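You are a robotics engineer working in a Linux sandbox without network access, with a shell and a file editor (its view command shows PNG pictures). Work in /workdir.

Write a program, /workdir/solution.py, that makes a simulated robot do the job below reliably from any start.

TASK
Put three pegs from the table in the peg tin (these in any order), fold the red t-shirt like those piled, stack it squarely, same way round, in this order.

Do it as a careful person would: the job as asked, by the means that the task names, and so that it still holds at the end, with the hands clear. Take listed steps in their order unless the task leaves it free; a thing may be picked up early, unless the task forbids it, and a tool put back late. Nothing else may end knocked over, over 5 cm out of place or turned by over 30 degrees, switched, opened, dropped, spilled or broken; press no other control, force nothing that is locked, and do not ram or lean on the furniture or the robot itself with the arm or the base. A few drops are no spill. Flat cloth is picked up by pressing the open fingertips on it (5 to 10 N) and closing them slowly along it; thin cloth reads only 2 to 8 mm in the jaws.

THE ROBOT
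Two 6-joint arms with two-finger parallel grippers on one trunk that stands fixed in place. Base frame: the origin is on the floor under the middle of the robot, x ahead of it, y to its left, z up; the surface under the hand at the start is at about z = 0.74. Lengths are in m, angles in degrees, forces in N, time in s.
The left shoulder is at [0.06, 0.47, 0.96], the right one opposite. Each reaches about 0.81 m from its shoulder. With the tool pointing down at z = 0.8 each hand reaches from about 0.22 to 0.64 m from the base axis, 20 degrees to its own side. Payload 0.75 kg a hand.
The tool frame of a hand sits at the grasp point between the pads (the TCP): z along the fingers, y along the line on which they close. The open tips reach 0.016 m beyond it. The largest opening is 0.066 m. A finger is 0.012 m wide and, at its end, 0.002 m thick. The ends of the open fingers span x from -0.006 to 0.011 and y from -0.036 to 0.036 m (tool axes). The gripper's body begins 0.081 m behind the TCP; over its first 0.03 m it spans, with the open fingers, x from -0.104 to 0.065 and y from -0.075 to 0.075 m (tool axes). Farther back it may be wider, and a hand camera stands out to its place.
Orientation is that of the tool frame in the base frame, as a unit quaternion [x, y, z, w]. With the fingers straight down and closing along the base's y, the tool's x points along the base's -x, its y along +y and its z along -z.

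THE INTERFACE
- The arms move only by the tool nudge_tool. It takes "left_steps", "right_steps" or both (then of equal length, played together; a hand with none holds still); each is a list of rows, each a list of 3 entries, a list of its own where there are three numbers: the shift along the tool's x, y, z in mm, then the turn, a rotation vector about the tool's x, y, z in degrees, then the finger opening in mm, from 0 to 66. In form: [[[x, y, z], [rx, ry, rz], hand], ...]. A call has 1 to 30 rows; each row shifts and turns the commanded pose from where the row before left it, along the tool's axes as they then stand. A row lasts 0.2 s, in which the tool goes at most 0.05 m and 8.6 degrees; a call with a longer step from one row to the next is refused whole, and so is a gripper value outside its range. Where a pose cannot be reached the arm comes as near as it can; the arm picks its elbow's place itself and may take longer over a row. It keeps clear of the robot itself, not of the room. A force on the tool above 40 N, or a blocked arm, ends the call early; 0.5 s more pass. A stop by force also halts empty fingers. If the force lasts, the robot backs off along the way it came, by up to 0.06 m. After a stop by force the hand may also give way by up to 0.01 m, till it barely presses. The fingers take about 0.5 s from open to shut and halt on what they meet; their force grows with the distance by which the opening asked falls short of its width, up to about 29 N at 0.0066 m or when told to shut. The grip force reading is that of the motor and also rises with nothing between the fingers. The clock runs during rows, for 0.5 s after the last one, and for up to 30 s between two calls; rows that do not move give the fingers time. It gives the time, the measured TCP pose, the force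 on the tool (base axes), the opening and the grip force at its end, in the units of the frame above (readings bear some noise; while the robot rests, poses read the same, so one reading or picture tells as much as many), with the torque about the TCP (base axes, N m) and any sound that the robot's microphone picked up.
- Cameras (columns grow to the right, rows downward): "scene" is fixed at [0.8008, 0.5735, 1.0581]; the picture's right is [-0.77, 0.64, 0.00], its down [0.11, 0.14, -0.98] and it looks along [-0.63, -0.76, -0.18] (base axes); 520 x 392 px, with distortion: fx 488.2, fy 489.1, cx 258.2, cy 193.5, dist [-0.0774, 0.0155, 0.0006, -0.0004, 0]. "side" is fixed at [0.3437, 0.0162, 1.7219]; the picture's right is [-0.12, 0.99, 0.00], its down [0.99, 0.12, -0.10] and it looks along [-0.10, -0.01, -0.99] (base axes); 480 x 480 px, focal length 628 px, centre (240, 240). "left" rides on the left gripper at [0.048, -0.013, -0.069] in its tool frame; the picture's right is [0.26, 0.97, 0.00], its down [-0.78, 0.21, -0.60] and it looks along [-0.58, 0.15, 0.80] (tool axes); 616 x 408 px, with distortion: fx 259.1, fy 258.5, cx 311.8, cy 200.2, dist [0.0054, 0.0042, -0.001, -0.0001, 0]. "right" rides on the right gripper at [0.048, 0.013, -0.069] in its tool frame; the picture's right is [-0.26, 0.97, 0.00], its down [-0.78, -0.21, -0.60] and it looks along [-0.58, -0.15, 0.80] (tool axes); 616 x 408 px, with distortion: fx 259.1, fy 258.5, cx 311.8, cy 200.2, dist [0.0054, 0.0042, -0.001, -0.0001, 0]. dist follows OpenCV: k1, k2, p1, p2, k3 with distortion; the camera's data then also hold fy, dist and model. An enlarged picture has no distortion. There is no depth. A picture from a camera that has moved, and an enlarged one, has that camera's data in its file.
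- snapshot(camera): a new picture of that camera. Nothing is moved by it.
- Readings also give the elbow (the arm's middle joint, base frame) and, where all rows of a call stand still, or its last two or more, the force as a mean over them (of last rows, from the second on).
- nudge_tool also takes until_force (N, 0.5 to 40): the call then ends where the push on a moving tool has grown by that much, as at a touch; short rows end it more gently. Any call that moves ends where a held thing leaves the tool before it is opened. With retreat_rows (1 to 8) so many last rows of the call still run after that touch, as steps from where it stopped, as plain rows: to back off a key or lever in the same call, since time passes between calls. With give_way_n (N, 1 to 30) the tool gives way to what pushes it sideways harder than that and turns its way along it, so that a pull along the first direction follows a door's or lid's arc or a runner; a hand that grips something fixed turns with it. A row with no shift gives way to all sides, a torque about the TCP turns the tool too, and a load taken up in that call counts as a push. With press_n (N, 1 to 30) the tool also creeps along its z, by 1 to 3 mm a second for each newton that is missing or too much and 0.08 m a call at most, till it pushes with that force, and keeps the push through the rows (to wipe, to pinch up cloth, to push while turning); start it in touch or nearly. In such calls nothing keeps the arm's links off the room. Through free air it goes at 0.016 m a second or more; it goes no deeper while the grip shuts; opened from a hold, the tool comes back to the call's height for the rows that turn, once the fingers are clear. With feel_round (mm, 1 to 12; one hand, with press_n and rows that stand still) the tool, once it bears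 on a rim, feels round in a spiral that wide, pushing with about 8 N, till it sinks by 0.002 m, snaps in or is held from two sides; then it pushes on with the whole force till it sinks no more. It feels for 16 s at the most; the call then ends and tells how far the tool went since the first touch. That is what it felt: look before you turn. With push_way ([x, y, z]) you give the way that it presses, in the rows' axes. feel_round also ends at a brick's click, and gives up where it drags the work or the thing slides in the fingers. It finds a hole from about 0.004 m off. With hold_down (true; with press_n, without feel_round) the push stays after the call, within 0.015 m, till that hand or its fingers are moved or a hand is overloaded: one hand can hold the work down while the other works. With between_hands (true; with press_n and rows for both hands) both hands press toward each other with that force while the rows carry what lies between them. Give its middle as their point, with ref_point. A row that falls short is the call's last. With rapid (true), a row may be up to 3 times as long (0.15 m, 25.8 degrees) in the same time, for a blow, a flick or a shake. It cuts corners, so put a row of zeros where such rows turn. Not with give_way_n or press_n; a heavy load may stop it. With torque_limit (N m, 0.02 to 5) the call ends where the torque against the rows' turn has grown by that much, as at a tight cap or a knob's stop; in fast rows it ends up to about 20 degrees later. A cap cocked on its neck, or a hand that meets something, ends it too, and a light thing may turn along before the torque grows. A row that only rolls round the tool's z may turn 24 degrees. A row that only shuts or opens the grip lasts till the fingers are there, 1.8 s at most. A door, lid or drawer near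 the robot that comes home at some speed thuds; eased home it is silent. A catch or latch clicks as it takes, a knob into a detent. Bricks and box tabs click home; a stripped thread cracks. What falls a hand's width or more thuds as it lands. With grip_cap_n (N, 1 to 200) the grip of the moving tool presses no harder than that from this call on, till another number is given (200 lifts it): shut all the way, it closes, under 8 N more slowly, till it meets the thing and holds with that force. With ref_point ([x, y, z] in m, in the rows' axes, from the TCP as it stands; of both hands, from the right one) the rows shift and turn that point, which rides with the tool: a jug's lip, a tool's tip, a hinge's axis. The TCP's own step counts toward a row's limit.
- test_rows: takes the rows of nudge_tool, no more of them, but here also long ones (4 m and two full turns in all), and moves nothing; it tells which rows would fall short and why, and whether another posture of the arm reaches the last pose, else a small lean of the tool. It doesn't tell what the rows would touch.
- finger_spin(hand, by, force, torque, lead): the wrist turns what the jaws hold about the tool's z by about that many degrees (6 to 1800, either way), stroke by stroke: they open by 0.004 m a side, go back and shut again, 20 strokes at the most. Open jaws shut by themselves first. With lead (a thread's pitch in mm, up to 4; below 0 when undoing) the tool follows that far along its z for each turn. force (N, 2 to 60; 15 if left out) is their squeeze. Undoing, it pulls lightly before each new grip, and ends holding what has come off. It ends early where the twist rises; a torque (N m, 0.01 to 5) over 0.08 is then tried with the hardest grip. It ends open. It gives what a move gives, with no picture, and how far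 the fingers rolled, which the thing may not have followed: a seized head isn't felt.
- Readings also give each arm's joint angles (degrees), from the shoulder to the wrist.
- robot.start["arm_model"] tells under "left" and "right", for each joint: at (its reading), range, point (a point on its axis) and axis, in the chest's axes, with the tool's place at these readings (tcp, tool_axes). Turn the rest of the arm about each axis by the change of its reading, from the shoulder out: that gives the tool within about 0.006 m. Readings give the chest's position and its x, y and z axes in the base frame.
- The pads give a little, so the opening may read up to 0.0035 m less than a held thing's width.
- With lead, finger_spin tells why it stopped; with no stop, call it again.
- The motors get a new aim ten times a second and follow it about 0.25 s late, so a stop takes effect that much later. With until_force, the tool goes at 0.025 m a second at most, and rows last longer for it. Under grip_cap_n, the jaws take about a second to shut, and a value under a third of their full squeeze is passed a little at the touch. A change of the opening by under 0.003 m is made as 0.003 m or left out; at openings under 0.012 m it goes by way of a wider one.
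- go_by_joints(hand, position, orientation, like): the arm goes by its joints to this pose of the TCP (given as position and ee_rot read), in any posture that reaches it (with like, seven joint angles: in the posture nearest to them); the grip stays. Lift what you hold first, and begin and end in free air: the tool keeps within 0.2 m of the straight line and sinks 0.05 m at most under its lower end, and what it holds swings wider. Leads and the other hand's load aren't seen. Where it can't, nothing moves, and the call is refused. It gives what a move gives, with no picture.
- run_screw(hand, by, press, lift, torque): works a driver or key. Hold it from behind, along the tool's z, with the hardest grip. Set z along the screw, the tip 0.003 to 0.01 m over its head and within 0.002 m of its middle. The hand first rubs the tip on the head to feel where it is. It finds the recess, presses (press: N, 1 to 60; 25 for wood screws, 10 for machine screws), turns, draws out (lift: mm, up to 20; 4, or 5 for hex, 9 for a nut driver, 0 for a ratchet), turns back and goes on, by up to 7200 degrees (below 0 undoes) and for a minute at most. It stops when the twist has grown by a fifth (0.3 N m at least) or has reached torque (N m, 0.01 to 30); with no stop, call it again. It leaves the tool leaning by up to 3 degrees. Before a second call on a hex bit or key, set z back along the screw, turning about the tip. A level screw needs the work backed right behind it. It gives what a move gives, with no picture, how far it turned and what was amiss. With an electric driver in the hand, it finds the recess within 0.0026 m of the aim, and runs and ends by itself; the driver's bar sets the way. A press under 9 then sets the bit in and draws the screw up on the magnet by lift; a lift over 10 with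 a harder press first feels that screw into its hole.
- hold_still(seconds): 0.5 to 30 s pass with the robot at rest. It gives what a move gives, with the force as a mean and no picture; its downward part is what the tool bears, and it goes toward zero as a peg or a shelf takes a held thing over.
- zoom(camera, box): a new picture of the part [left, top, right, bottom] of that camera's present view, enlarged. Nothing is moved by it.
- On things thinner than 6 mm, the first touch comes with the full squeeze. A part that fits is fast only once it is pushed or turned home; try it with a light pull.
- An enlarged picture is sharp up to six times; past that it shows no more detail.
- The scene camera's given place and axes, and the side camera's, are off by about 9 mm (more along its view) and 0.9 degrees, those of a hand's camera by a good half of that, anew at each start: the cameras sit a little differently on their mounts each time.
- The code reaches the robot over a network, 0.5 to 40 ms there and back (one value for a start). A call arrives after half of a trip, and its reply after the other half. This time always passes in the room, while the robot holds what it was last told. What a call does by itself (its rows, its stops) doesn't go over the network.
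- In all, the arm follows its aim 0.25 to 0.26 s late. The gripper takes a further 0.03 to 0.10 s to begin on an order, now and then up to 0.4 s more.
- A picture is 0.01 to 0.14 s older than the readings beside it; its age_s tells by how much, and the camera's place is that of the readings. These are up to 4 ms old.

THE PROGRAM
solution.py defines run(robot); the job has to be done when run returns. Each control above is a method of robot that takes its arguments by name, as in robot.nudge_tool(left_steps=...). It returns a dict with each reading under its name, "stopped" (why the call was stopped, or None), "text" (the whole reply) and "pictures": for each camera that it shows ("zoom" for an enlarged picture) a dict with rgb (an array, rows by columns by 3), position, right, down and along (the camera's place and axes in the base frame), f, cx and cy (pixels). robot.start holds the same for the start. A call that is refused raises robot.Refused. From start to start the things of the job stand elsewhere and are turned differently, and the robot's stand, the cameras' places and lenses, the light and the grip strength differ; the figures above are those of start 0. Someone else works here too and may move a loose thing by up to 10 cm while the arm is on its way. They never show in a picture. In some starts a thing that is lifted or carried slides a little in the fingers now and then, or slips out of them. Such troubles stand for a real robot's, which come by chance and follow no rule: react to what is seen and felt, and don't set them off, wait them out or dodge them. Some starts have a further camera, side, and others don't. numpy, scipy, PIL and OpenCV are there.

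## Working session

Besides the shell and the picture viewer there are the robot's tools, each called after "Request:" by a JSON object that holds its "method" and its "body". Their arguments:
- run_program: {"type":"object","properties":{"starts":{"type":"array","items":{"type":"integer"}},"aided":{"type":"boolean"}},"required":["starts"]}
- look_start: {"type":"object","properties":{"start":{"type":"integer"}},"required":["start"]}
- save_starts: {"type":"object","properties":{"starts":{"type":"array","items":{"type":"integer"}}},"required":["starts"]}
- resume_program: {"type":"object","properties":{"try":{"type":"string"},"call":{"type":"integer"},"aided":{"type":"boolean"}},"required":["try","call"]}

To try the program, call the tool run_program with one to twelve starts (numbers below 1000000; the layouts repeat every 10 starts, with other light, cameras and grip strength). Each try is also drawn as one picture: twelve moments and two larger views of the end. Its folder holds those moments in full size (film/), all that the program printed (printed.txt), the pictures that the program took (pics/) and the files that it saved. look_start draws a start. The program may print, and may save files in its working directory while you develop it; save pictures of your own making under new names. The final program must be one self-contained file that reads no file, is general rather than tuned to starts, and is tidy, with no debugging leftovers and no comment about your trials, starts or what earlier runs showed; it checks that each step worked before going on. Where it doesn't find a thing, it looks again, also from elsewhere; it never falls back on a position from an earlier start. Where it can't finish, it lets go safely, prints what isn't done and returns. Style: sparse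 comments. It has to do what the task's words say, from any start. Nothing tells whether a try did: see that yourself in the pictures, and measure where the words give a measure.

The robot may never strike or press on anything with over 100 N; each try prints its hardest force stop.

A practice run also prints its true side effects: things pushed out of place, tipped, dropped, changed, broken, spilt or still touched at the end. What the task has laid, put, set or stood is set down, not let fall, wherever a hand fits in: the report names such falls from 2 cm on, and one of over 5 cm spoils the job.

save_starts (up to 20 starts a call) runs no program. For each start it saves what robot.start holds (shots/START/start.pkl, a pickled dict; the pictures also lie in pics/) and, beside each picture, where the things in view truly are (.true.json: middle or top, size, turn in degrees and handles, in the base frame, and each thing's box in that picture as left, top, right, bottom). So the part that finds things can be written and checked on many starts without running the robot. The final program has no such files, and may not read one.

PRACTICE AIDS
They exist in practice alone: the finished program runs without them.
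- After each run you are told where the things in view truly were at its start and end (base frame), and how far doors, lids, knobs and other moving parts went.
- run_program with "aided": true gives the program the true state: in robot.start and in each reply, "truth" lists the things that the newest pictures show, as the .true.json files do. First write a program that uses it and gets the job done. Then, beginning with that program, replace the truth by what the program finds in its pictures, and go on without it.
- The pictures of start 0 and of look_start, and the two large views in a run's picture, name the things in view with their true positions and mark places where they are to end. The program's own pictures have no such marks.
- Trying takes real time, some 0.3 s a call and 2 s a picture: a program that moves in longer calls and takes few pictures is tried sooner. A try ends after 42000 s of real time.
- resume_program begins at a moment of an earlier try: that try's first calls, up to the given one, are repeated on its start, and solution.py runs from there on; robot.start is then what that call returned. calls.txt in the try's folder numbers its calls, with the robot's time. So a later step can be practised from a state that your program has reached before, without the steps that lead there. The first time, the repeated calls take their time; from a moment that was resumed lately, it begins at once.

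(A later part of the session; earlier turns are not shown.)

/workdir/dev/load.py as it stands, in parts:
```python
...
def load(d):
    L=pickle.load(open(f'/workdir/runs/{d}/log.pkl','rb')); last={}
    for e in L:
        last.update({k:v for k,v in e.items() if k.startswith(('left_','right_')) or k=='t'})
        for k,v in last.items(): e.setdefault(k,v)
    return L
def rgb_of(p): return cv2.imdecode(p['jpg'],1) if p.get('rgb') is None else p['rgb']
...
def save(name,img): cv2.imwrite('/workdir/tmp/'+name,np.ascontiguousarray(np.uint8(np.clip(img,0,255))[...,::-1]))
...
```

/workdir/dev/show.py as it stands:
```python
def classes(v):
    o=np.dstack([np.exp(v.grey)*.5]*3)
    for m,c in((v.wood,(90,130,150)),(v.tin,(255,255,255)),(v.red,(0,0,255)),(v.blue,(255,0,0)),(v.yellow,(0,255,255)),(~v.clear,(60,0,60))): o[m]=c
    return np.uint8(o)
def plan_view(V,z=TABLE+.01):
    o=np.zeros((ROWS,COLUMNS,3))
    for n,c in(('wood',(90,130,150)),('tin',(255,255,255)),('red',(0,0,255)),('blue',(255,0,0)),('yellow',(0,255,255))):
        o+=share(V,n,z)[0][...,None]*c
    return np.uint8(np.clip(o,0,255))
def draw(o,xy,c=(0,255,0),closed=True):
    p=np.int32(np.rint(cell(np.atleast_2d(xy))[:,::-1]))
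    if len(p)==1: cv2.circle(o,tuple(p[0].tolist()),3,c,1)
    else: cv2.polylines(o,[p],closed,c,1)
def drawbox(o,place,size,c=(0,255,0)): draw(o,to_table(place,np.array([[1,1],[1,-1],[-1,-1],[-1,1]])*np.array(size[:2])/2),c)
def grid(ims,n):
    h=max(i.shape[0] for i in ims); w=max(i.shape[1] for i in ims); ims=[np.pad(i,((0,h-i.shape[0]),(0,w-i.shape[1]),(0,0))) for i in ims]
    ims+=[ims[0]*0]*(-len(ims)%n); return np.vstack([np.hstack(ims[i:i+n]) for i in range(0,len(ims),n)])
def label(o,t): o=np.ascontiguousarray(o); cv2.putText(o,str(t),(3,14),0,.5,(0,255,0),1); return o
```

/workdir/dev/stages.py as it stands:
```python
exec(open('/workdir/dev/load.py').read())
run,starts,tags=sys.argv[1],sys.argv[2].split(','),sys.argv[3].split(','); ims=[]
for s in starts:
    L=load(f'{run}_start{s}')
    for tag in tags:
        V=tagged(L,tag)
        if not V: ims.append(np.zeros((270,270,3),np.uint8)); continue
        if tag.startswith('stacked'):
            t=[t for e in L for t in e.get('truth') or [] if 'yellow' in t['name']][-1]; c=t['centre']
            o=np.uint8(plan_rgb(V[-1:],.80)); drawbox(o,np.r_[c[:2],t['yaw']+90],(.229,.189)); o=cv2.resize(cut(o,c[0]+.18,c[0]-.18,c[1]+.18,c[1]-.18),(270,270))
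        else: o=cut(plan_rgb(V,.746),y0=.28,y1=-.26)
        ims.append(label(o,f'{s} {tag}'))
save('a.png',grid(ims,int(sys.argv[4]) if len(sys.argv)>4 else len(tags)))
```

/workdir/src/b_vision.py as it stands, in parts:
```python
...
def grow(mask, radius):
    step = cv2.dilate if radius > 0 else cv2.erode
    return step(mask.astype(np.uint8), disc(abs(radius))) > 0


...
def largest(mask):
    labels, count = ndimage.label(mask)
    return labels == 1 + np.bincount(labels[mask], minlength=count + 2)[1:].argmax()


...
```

View /workdir/tmp/a.png

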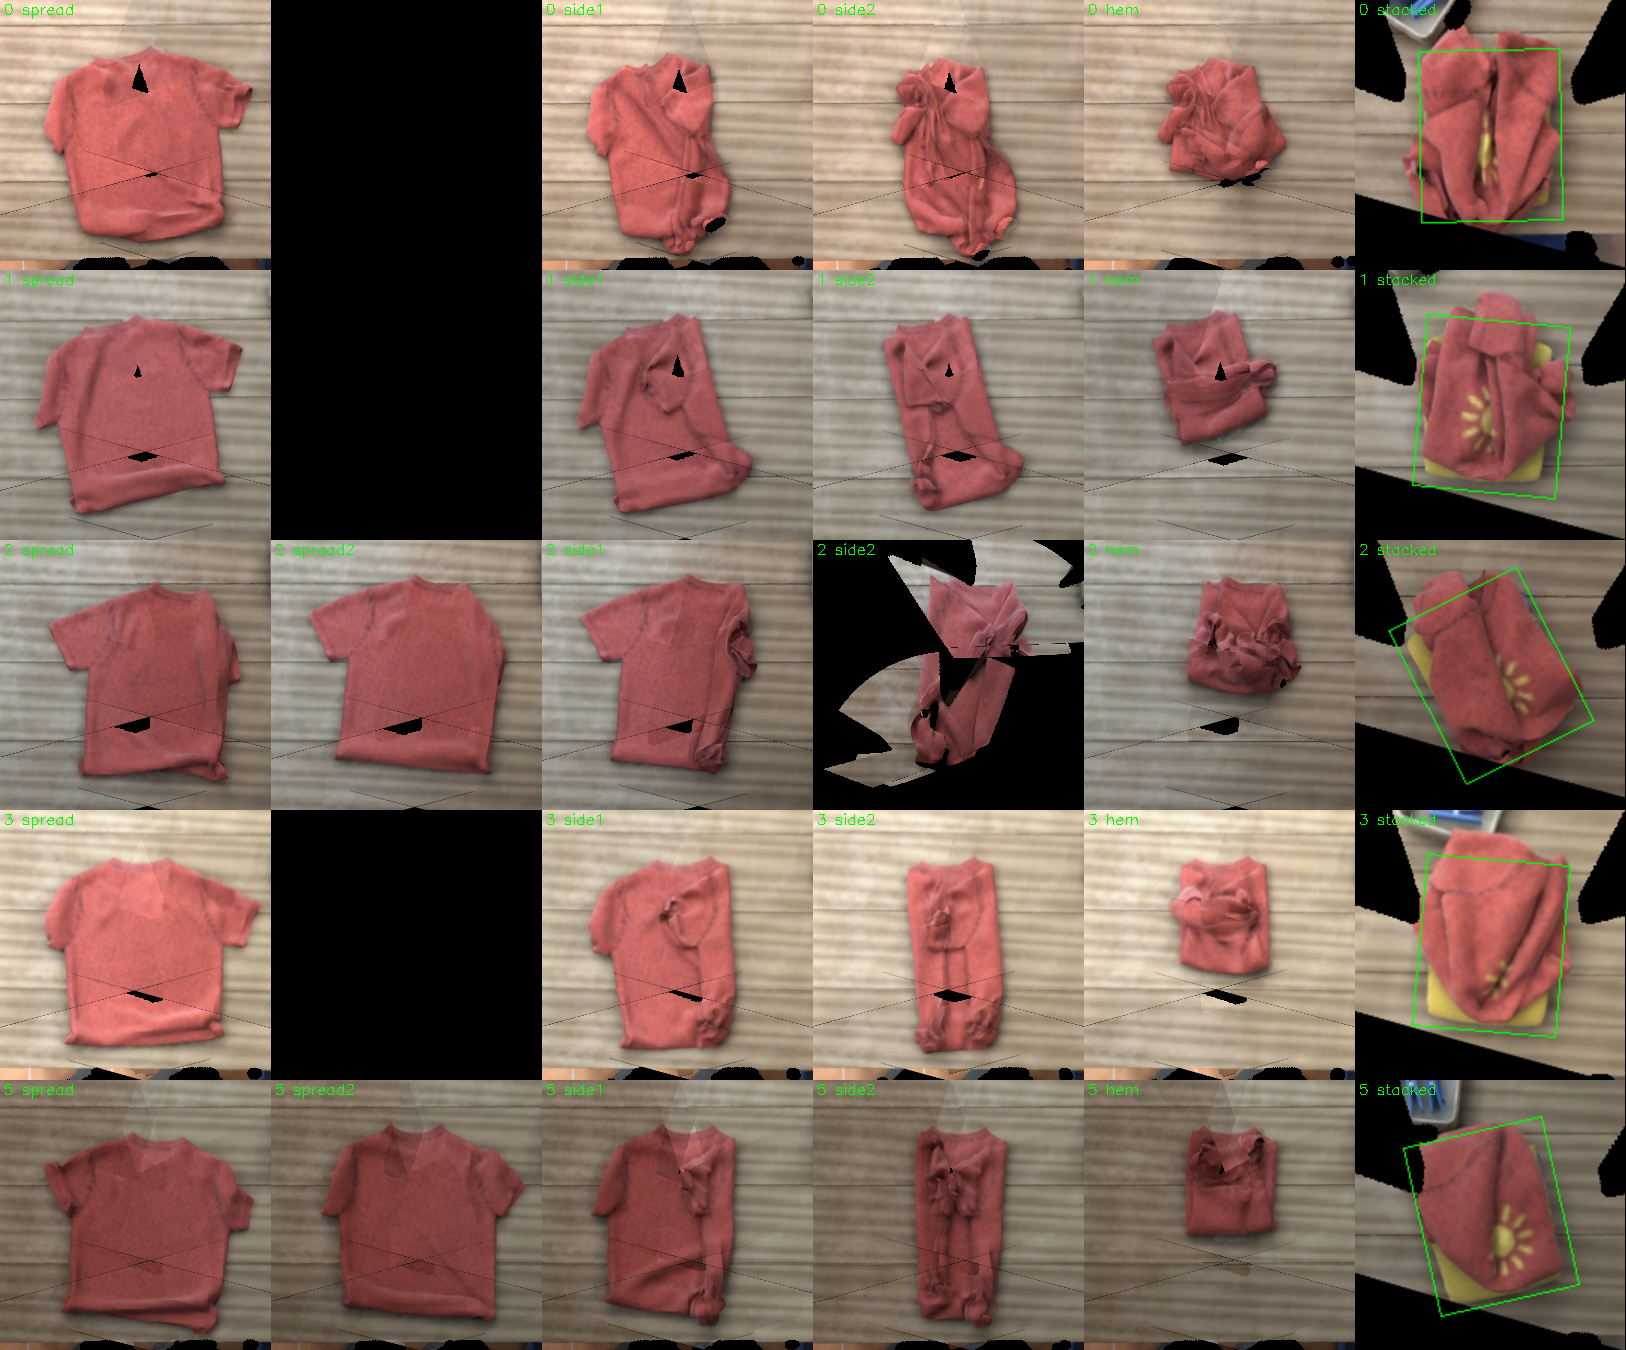

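```bash
cd /workdir; python dev/stages.py 009 7,8,9,11,4,10 spread,spread2,side1,side2,hem,stacked; python - <<'E'
import cv2
a=cv2.imread('/workdir/tmp/a.png'); a[1080:1350,270:540]=a[1350:,0:270]; cv2.imwrite('/workdir/tmp/a.png',a[:1350])
E
```

```text
(no output)
```

View /workdir/tmp/a.png

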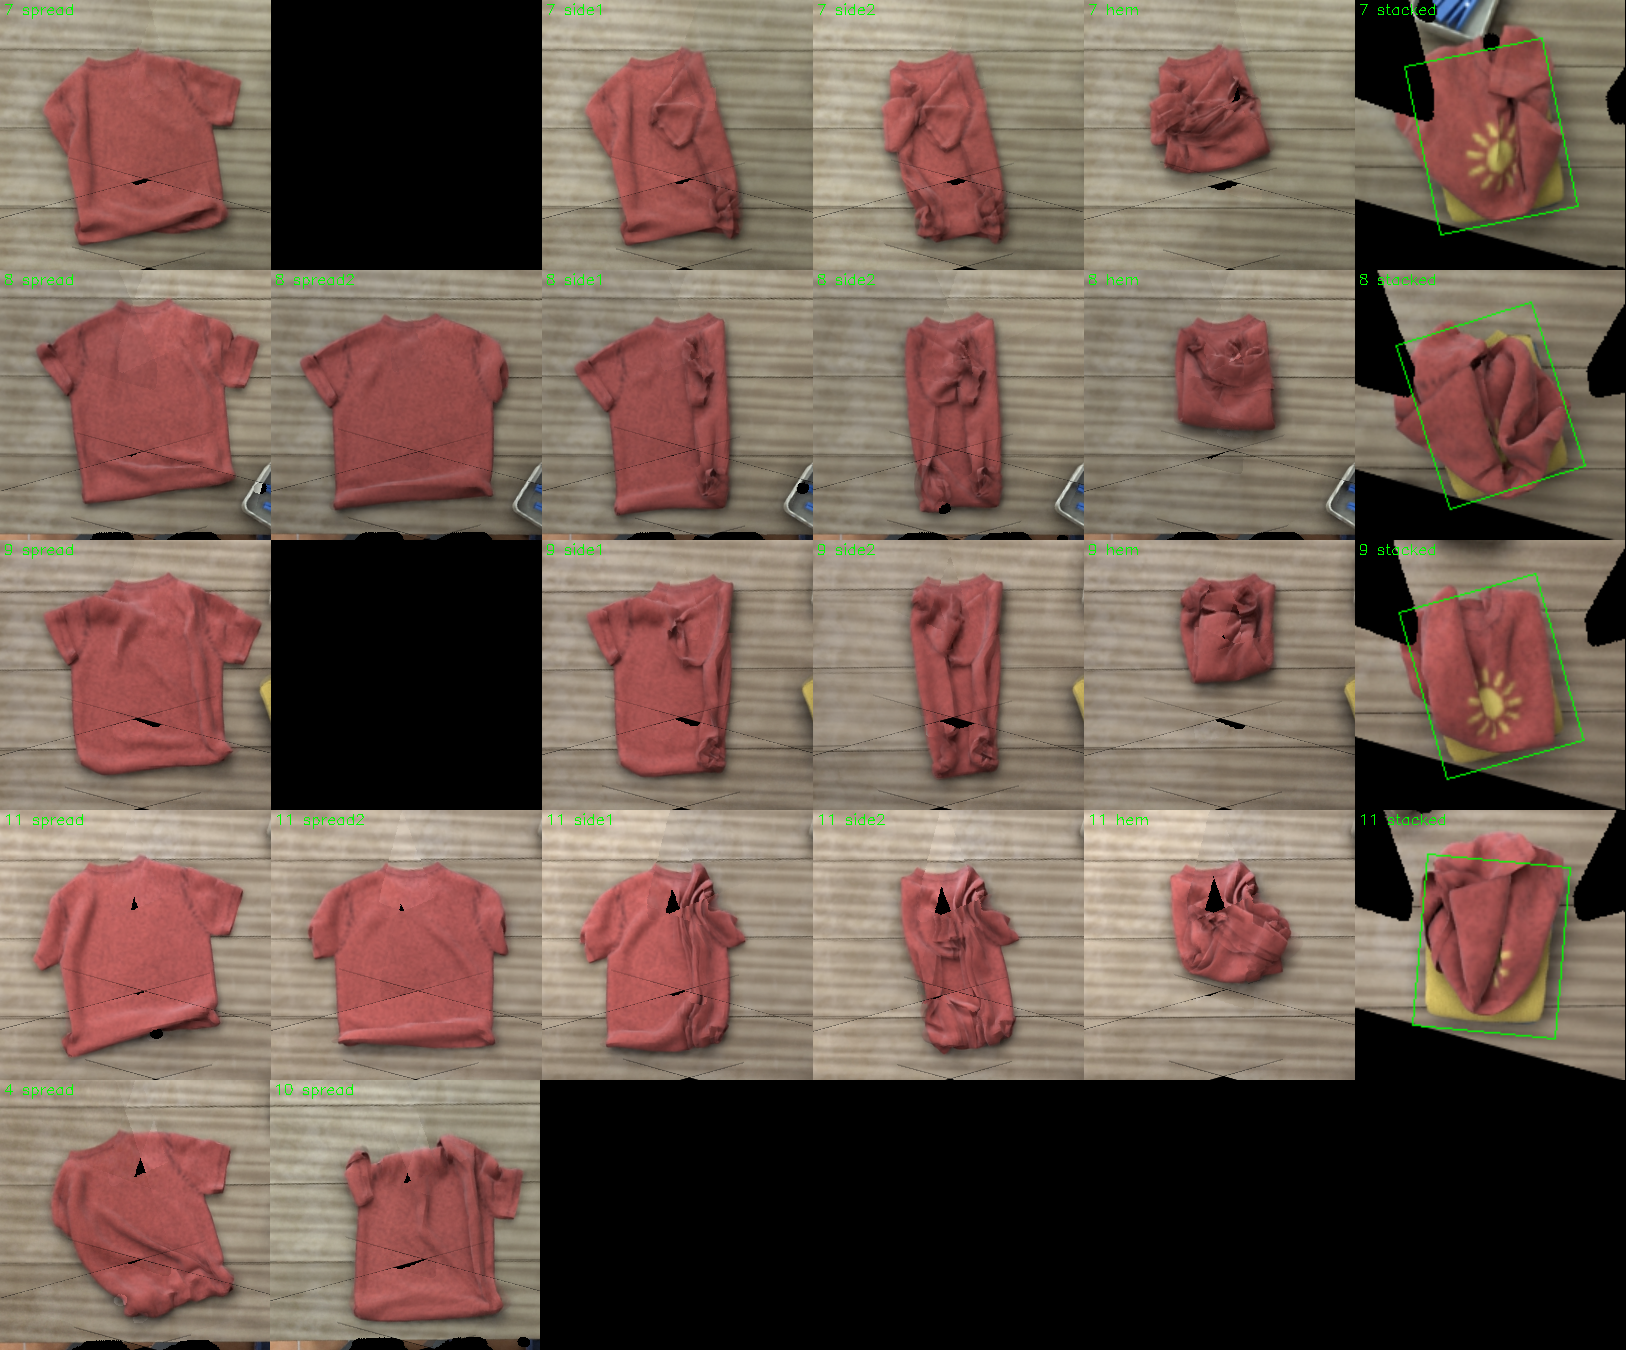

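```bash
cd /workdir; cat >> dev/load.py <<'E'
def peeked(L,tag,cam,k=-1):
    es=[e for e in L if e.get('tag')==tag and cam in e['pictures']]
    return rgb_of(es[k]['pictures'][cam]) if es else np.zeros((300,300,3),np.uint8)
def redcrop(im,size=260,pad=30):
    r=im.astype(float); m=(r[...,0]>1.45*r[...,1])&(r[...,2]>.85*r[...,1])&(r[...,0]>60)
    if m.sum()<50: return cv2.resize(im,(size,size))
    y,x=np.nonzero(largest(grow(m,4))); h=max(np.ptp(y),np.ptp(x))/2+pad; c=((x.min()+x.max())/2,(y.min()+y.max())/2)
    return cv2.resize(cv2.getRectSubPix(im,(int(2*h),int(2*h)),c),(size,size),interpolation=cv2.INTER_CUBIC)
E
python - <<'E'
exec(open('/workdir/dev/load.py').read())
ims=[]
for s in (3,5,8,9):
    L=load(f'009_start{s}')
    for tag,cam in (('lifted','scene'),('hem','scene'),('gripped','scene'),('hanging','scene'),('turned','scene'),('stacked','scene')):
        ims.append(label(redcrop(peeked(L,tag,cam),260,18),f'{s} {tag}'))
save('a.png',grid(ims,6))
E
```

```text
(no output)
```

View /workdir/tmp/a.png

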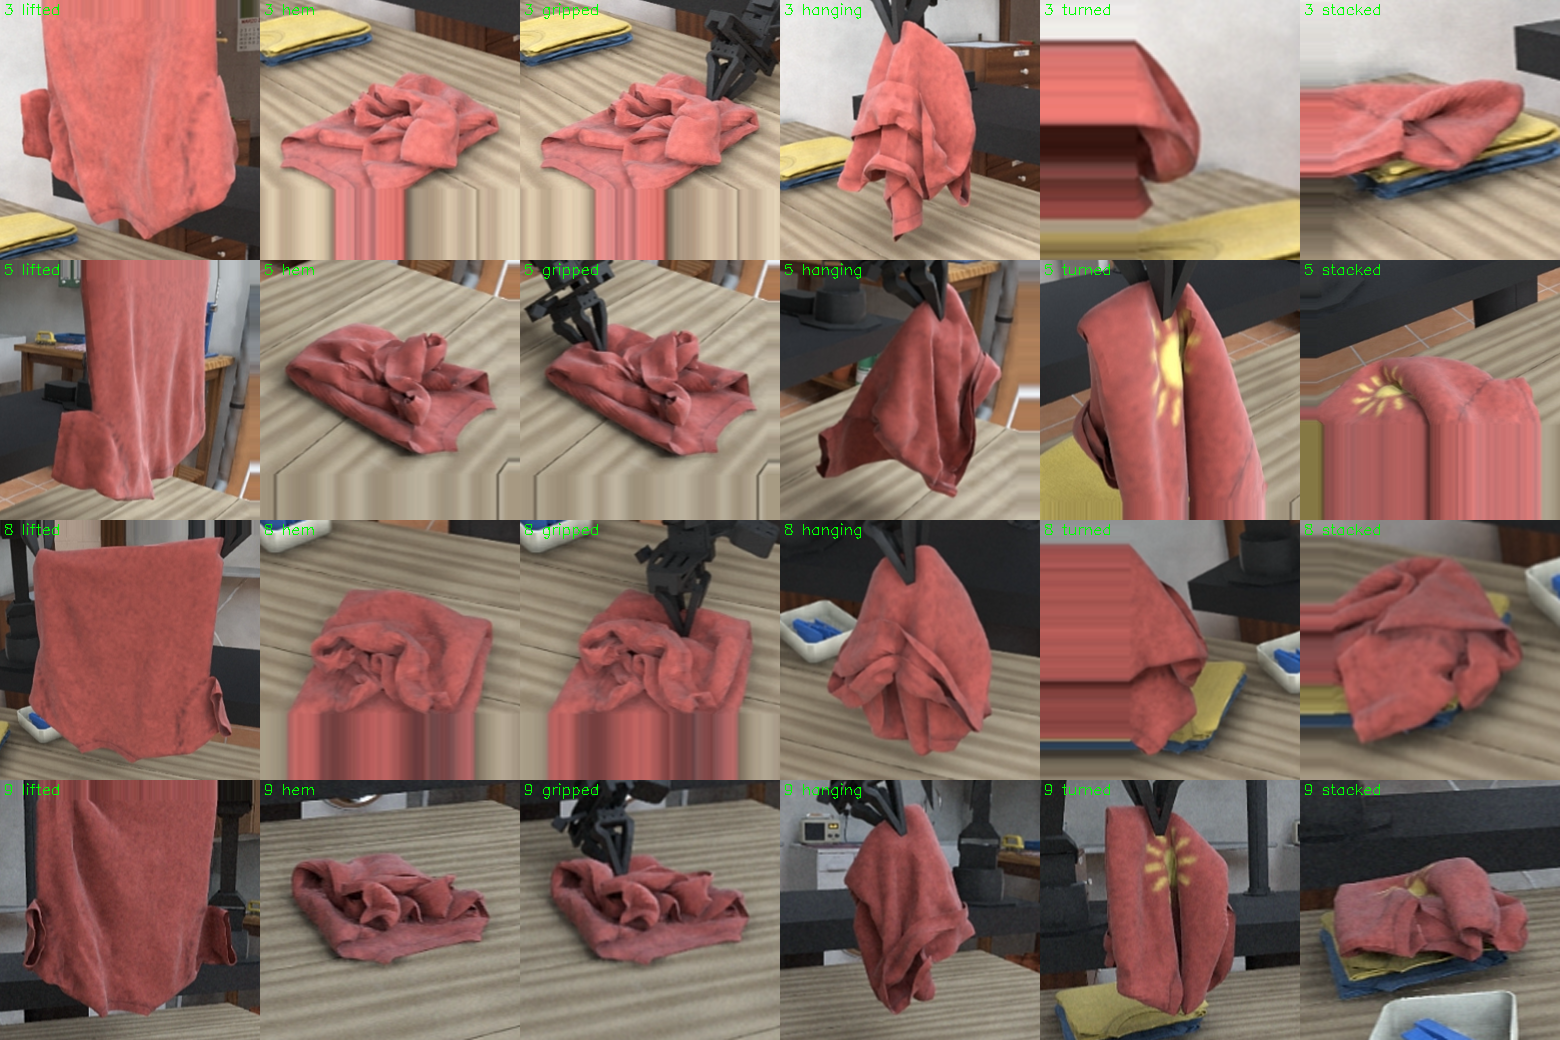

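```bash
cd /workdir; wc -l src/*.py dev/*.py; ls runs | tail -30; nproc; free -g
```

```text
  254 src/a_core.py
  333 src/b_vision.py
  291 src/c_pegs.py
  273 src/d_shirt.py
   63 dev/base0.py
   83 dev/base1.py
   10 dev/exp8.py
   55 dev/exp9.py
   95 dev/fake.py
    1 dev/ids.py
   37 dev/load.py
   14 dev/sheet.py
   18 dev/show.py
   46 dev/spy.py
   13 dev/stages.py
  111 dev/vis0.py
 1697 total
007_start24
007_start29
007_start4
007_start9
008_start1
008_start3
009_start0
009_start1
009_start10
009_start11
009_start2
009_start3
009_start4
009_start5
009_start6
009_start7
009_start8
009_start9
fake0
fake1
fake10
fake11
fake2
fake3
fake4
fake5
fake6
fake7
fake8
fake9
2
               total        used        free      shared  buff/cache   available
Mem:               3           0           3           0           0           3
Swap:              0           0           0
```

```bash
cd /workdir; cat src/a_core.py
```

```text
"""Puts the pegs in the tin, then folds the red t-shirt and stacks it on the pile.

A pose is [x, y, z, yaw, lean_x, lean_y] of the point between the fingertips. With yaw 0 the
fingers close along y; the lean (degrees) is the way they point off the vertical.
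A place is [x, y, angle] of a thing on the table.
"""
import cv2
import numpy as np
from scipy import ndimage
from scipy.optimize import minimize
from scipy.spatial.transform import Rotation

HANDS = ("left", "right")
SIDE = {"left": 1, "right": -1}
TABLE = 0.74
TIP = np.array([0.002, 0.0, 0.016])
DOWN = np.diag([-1.0, 1.0, -1.0])
UP = np.array([0.0, 0.0, 1.0, 0.0, 0.0, 0.0])
OPEN = 66.0
BASE_EDGE = 0.245


class GiveUp(Exception):
    pass


def norm(v):
    return np.linalg.norm(v, axis=-1)


def unit(v):
    return v / norm(v)


def way(degrees):
    return np.stack([np.cos(np.radians(degrees)), np.sin(np.radians(degrees))], -1)


def bearing(v):
    return np.degrees(np.arctan2(v[..., 1], v[..., 0]))


def wrap(angle, about=0.0, period=360.0):
    return (angle - about + period / 2) % period - period / 2 + about


def spin(vector):
    return cv2.Rodrigues(np.asarray(vector, float))[0]


def to_table(place, points):
    c, s = way(place[2])
    return np.asarray(points, float) @ [[c, s], [-s, c]] + place[:2]


def to_thing(place, points):
    c, s = way(place[2])
    return (np.asarray(points, float) - place[:2]) @ [[c, -s], [s, c]]


def pose(xy, z, yaw, lean=0.0, toward=None):
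    return np.r_[xy[0], xy[1], z, yaw, lean * way(yaw if toward is None else toward)]


def raised(p, z):
    return np.r_[p[:2], z, p[3:]]


def frame(p):
    """The TCP and the tool's axes for a pose."""
    axes = spin(np.radians([p[5], -p[4], 0])) @ spin([0, 0, np.radians(p[3])]) @ DOWN
    return p[:3] - axes @ TIP, axes


# ---------------------------------------------------------------- arms

class Arm:
    """An arm's geometry, with the offsets of its six joints and of its camera's mount."""

    def __init__(self, name, start):
        model = start["arm_model"][name]
        points = np.array(model["point"])
        self.shoulder = points[1] + start["chest position"]
        self.upper = norm(points[3] - points[1])
        self.fore = norm(points[5] - points[3])
        self.hand = norm(model["tcp"] - points[5])
        self.offsets = np.zeros(12)

    def heading(self, xy):
        return bearing(np.asarray(xy)[..., :2] - self.shoulder[:2])

    def radius(self, xy):
        return norm(np.asarray(xy)[..., :2] - self.shoulder[:2])

    def joints(self, tcp, axes):
        """A point on each joint's axis, and the axes."""
        wrist = tcp - self.hand * axes[:, 2]
        reach = wrist - self.shoulder
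        across = unit(np.cross([0, 0, 1], reach))
        cosine = (self.upper ** 2 + reach @ reach - self.fore ** 2) / (2 * self.upper * norm(reach))
        elbow = self.shoulder + self.upper * spin(-across * np.arccos(min(cosine, 1))) @ unit(reach)
        fore = unit(wrist - elbow)
        bend = np.cross(fore, axes[:, 2])
        bend = unit(bend * np.sign(bend @ across) + 0.02 * across)
        return (np.array([self.shoulder, self.shoulder, elbow, wrist, wrist, wrist]),
                np.array([[0, 0, 1], across, across, fore, bend, axes[:, 2]]))

    def bend(self, tcp, axes, sign=1):
        """The turn and shift that take the hand from as read to as it is (or back, with -1)."""
        turn, shift = np.eye(3), np.zeros(3)
        for point, axis, angle in zip(*self.joints(tcp, axes), sign * self.offsets):
            step = spin(axis * angle)
            turn, shift = turn @ step, turn @ (point - step @ point) + shift
        return turn, shift

    def command(self, p):
        tcp, axes = frame(p)
        turn, shift = self.bend(tcp, axes, -1)
        return turn @ tcp + shift, turn @ axes

    def true_pose(self, tcp, axes):
        turn, shift = self.bend(tcp, axes)
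        tcp, axes = turn @ tcp + shift, turn @ axes
        lean = np.degrees(np.arccos(min(-axes[2, 2], 1))) * way(bearing(axes[:, 2]))
        upright = spin(np.radians([-lean[1], lean[0], 0])) @ axes
        yaw = wrap(bearing(-upright[:, 0]), self.heading(tcp - self.hand * axes[:, 2]))
        return np.r_[tcp + axes @ TIP, yaw, lean]

    def reaches(self, p, margin=0.008):
        tcp, axes = self.command(p)
        (_, _, elbow, wrist, _, _), (_, _, _, fore, _, along) = self.joints(tcp, axes)
        return (norm(wrist - self.shoulder) < self.upper + self.fore - 0.002 - margin
                and elbow[2] - self.shoulder[2] > self.upper * np.cos(np.radians(79))
                and fore @ along > np.cos(np.radians(122))
                and abs(p[3] - self.heading(wrist)) < 160)

    def leaning(self, xy, z, yaw, least=0, most=46, toward=None):
        """The most upright pose there that is in reach, or None."""
        poses = (pose(xy, z, yaw, lean, toward) for lean in range(int(least), most, 2))
        return next((p for p in poses if self.reaches(p - 0.012 * UP, 0.014)), None)

    def eased(self, p):
        """The pose, leant as far as is needed to reach it and to keep the hand off the robot's base."""
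        room = p[0] - BASE_EDGE + max(p[2] - 0.86, 0)
        most = np.degrees(np.arcsin(np.clip(room / 0.1, -0.6, 1)))
        p = np.r_[p[:4], min(p[4], most), p[5]]
        leant = (p + np.r_[0, 0, 0, 0, lean * way(self.heading(p))] for lean in range(0, 90, 2))
        return next((q for q in leant if self.reaches(q)), p)


def leg(poses=None, grip=None, speed=0.22, rows=1):
    """A part of a move: the poses and openings to end with, by hand."""
    return poses or {}, grip or {}, speed, rows


class Body:
    """Moves the hands between true poses and takes their pictures."""

    def __init__(self, robot):
        self.robot = robot
        self.now = robot.start
        self.arm = {h: Arm(h, robot.start) for h in HANDS}
        self.sent = {h: self.reading(h) for h in HANDS}
        self.grip = {h: OPEN for h in HANDS}

    def reading(self, hand):
        return (np.array(self.now[hand + "_position"]),
                Rotation.from_quat(self.now[hand + "_ee_rot"]).as_matrix())

    def at(self, hand):
        return self.arm[hand].true_pose(*self.reading(hand))

    def aim(self, hand):
        return self.arm[hand].true_pose(*self.sent[hand])

    def width(self, hand):
        return self.now[hand + "_gripper_width"]

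    def lag(self, hand):
        """What must be added to a pose to make up for the joints' friction, going on as last moved."""
        return np.r_[np.clip((self.aim(hand) - self.at(hand))[:3], -0.025, 0.025), 0, 0, 0]

    def plan(self, legs, stride=1):
        """For each hand that moves, its rows, each with the command that it ends at."""
        hands = [h for h in HANDS if any(h in poses or h in grip for poses, grip, _, _ in legs)]
        aim = {h: self.aim(h) for h in hands}
        sent, opening = dict(self.sent), dict(self.grip)
        plan = {h: [] for h in hands}
        for poses, grip, speed, count in legs:
            goal = {h: self.arm[h].eased(poses[h]) if h in poses else aim[h] for h in hands}
            for h in hands:
                change = goal[h] - aim[h]
                count = max(count, norm(change[:3]) / (0.2 * speed * stride))
                count = max(count, norm(change[3:]) / (7.8 * stride))
            count = int(np.ceil(count))
            for h in hands:
                widths = np.linspace(opening[h], grip.get(h, opening[h]), count + 1)
                for p, width in zip(np.linspace(aim[h], goal[h], count + 1)[1:], widths[1:]):
                    (was, axes), (tcp, new) = sent[h], self.arm[h].command(p)
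                    shift = 1000 * (tcp - was) @ axes
                    turn = np.degrees(Rotation.from_matrix(axes.T @ new).as_rotvec())
                    if stride == 1:
                        shift *= min(1, 49.5 / (norm(shift) + 1e-9))
                        turn *= min(1, 8.5 / (norm(turn) + 1e-9))
                    sent[h] = was + axes @ shift / 1000, axes @ spin(np.radians(turn))
                    plan[h].append(([shift.tolist(), turn.tolist(), float(width)], sent[h]))
                aim[h], opening[h] = goal[h], widths[-1]
        return plan

    def can(self, *legs):
        rows = {h + "_steps": [row for row, _ in rows][:30] for h, rows in self.plan(legs, 4).items()}
        try:
            return "fall short" not in self.robot.test_rows(**rows)["text"]
        except self.robot.Refused:
            return False

    def move(self, *legs, **options):
        """Plays the legs; False if the move was stopped or fell short."""
        plan = self.plan(legs)
        for first in range(0, len(next(iter(plan.values()))), 30):
            part = {h: rows[first:first + 30] for h, rows in plan.items()}
            try:
                self.now = self.robot.nudge_tool(
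                    **{h + "_steps": [row for row, _ in rows] for h, rows in part.items()}, **options)
            except self.robot.Refused:
                return False
            arrived = not self.now["stopped"] and "out of reach" not in self.now["text"]
            for h, rows in part.items():
                (_, _, self.grip[h]), self.sent[h] = rows[-1]
                (tcp, axes), (aim, wanted) = self.reading(h), self.sent[h]
                arrived &= norm(tcp - aim) < 0.06 and np.trace(axes.T @ wanted) > 2.97
            if not arrived:
                for h in part:
                    self.sent[h] = self.reading(h)
                    if self.width(h) > 0.025:
                        self.grip[h] = min(1000 * self.width(h), OPEN)
                return False
        return True

    def travel(self, poses, grip=None, height=TABLE + 0.1):
        """Goes to the poses, keeping the fingertips above that height on the way."""
        legs = []
        if any(self.aim(h)[2] < height - 0.01 for h in poses):
            legs.append(leg({h: raised(self.aim(h), max(height, self.aim(h)[2])) for h in poses}))
        legs.append(leg({h: raised(p, max(height, p[2])) for h, p in poses.items()}, grip))
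        if any(p[2] < height for p in poses.values()):
            legs.append(leg(poses))
        return self.move(*legs)

    def look(self, hands=HANDS):
        return [View(self.robot.snapshot(camera=h)["pictures"][h], self.arm[h], self.reading(h))
                for h in hands]
```

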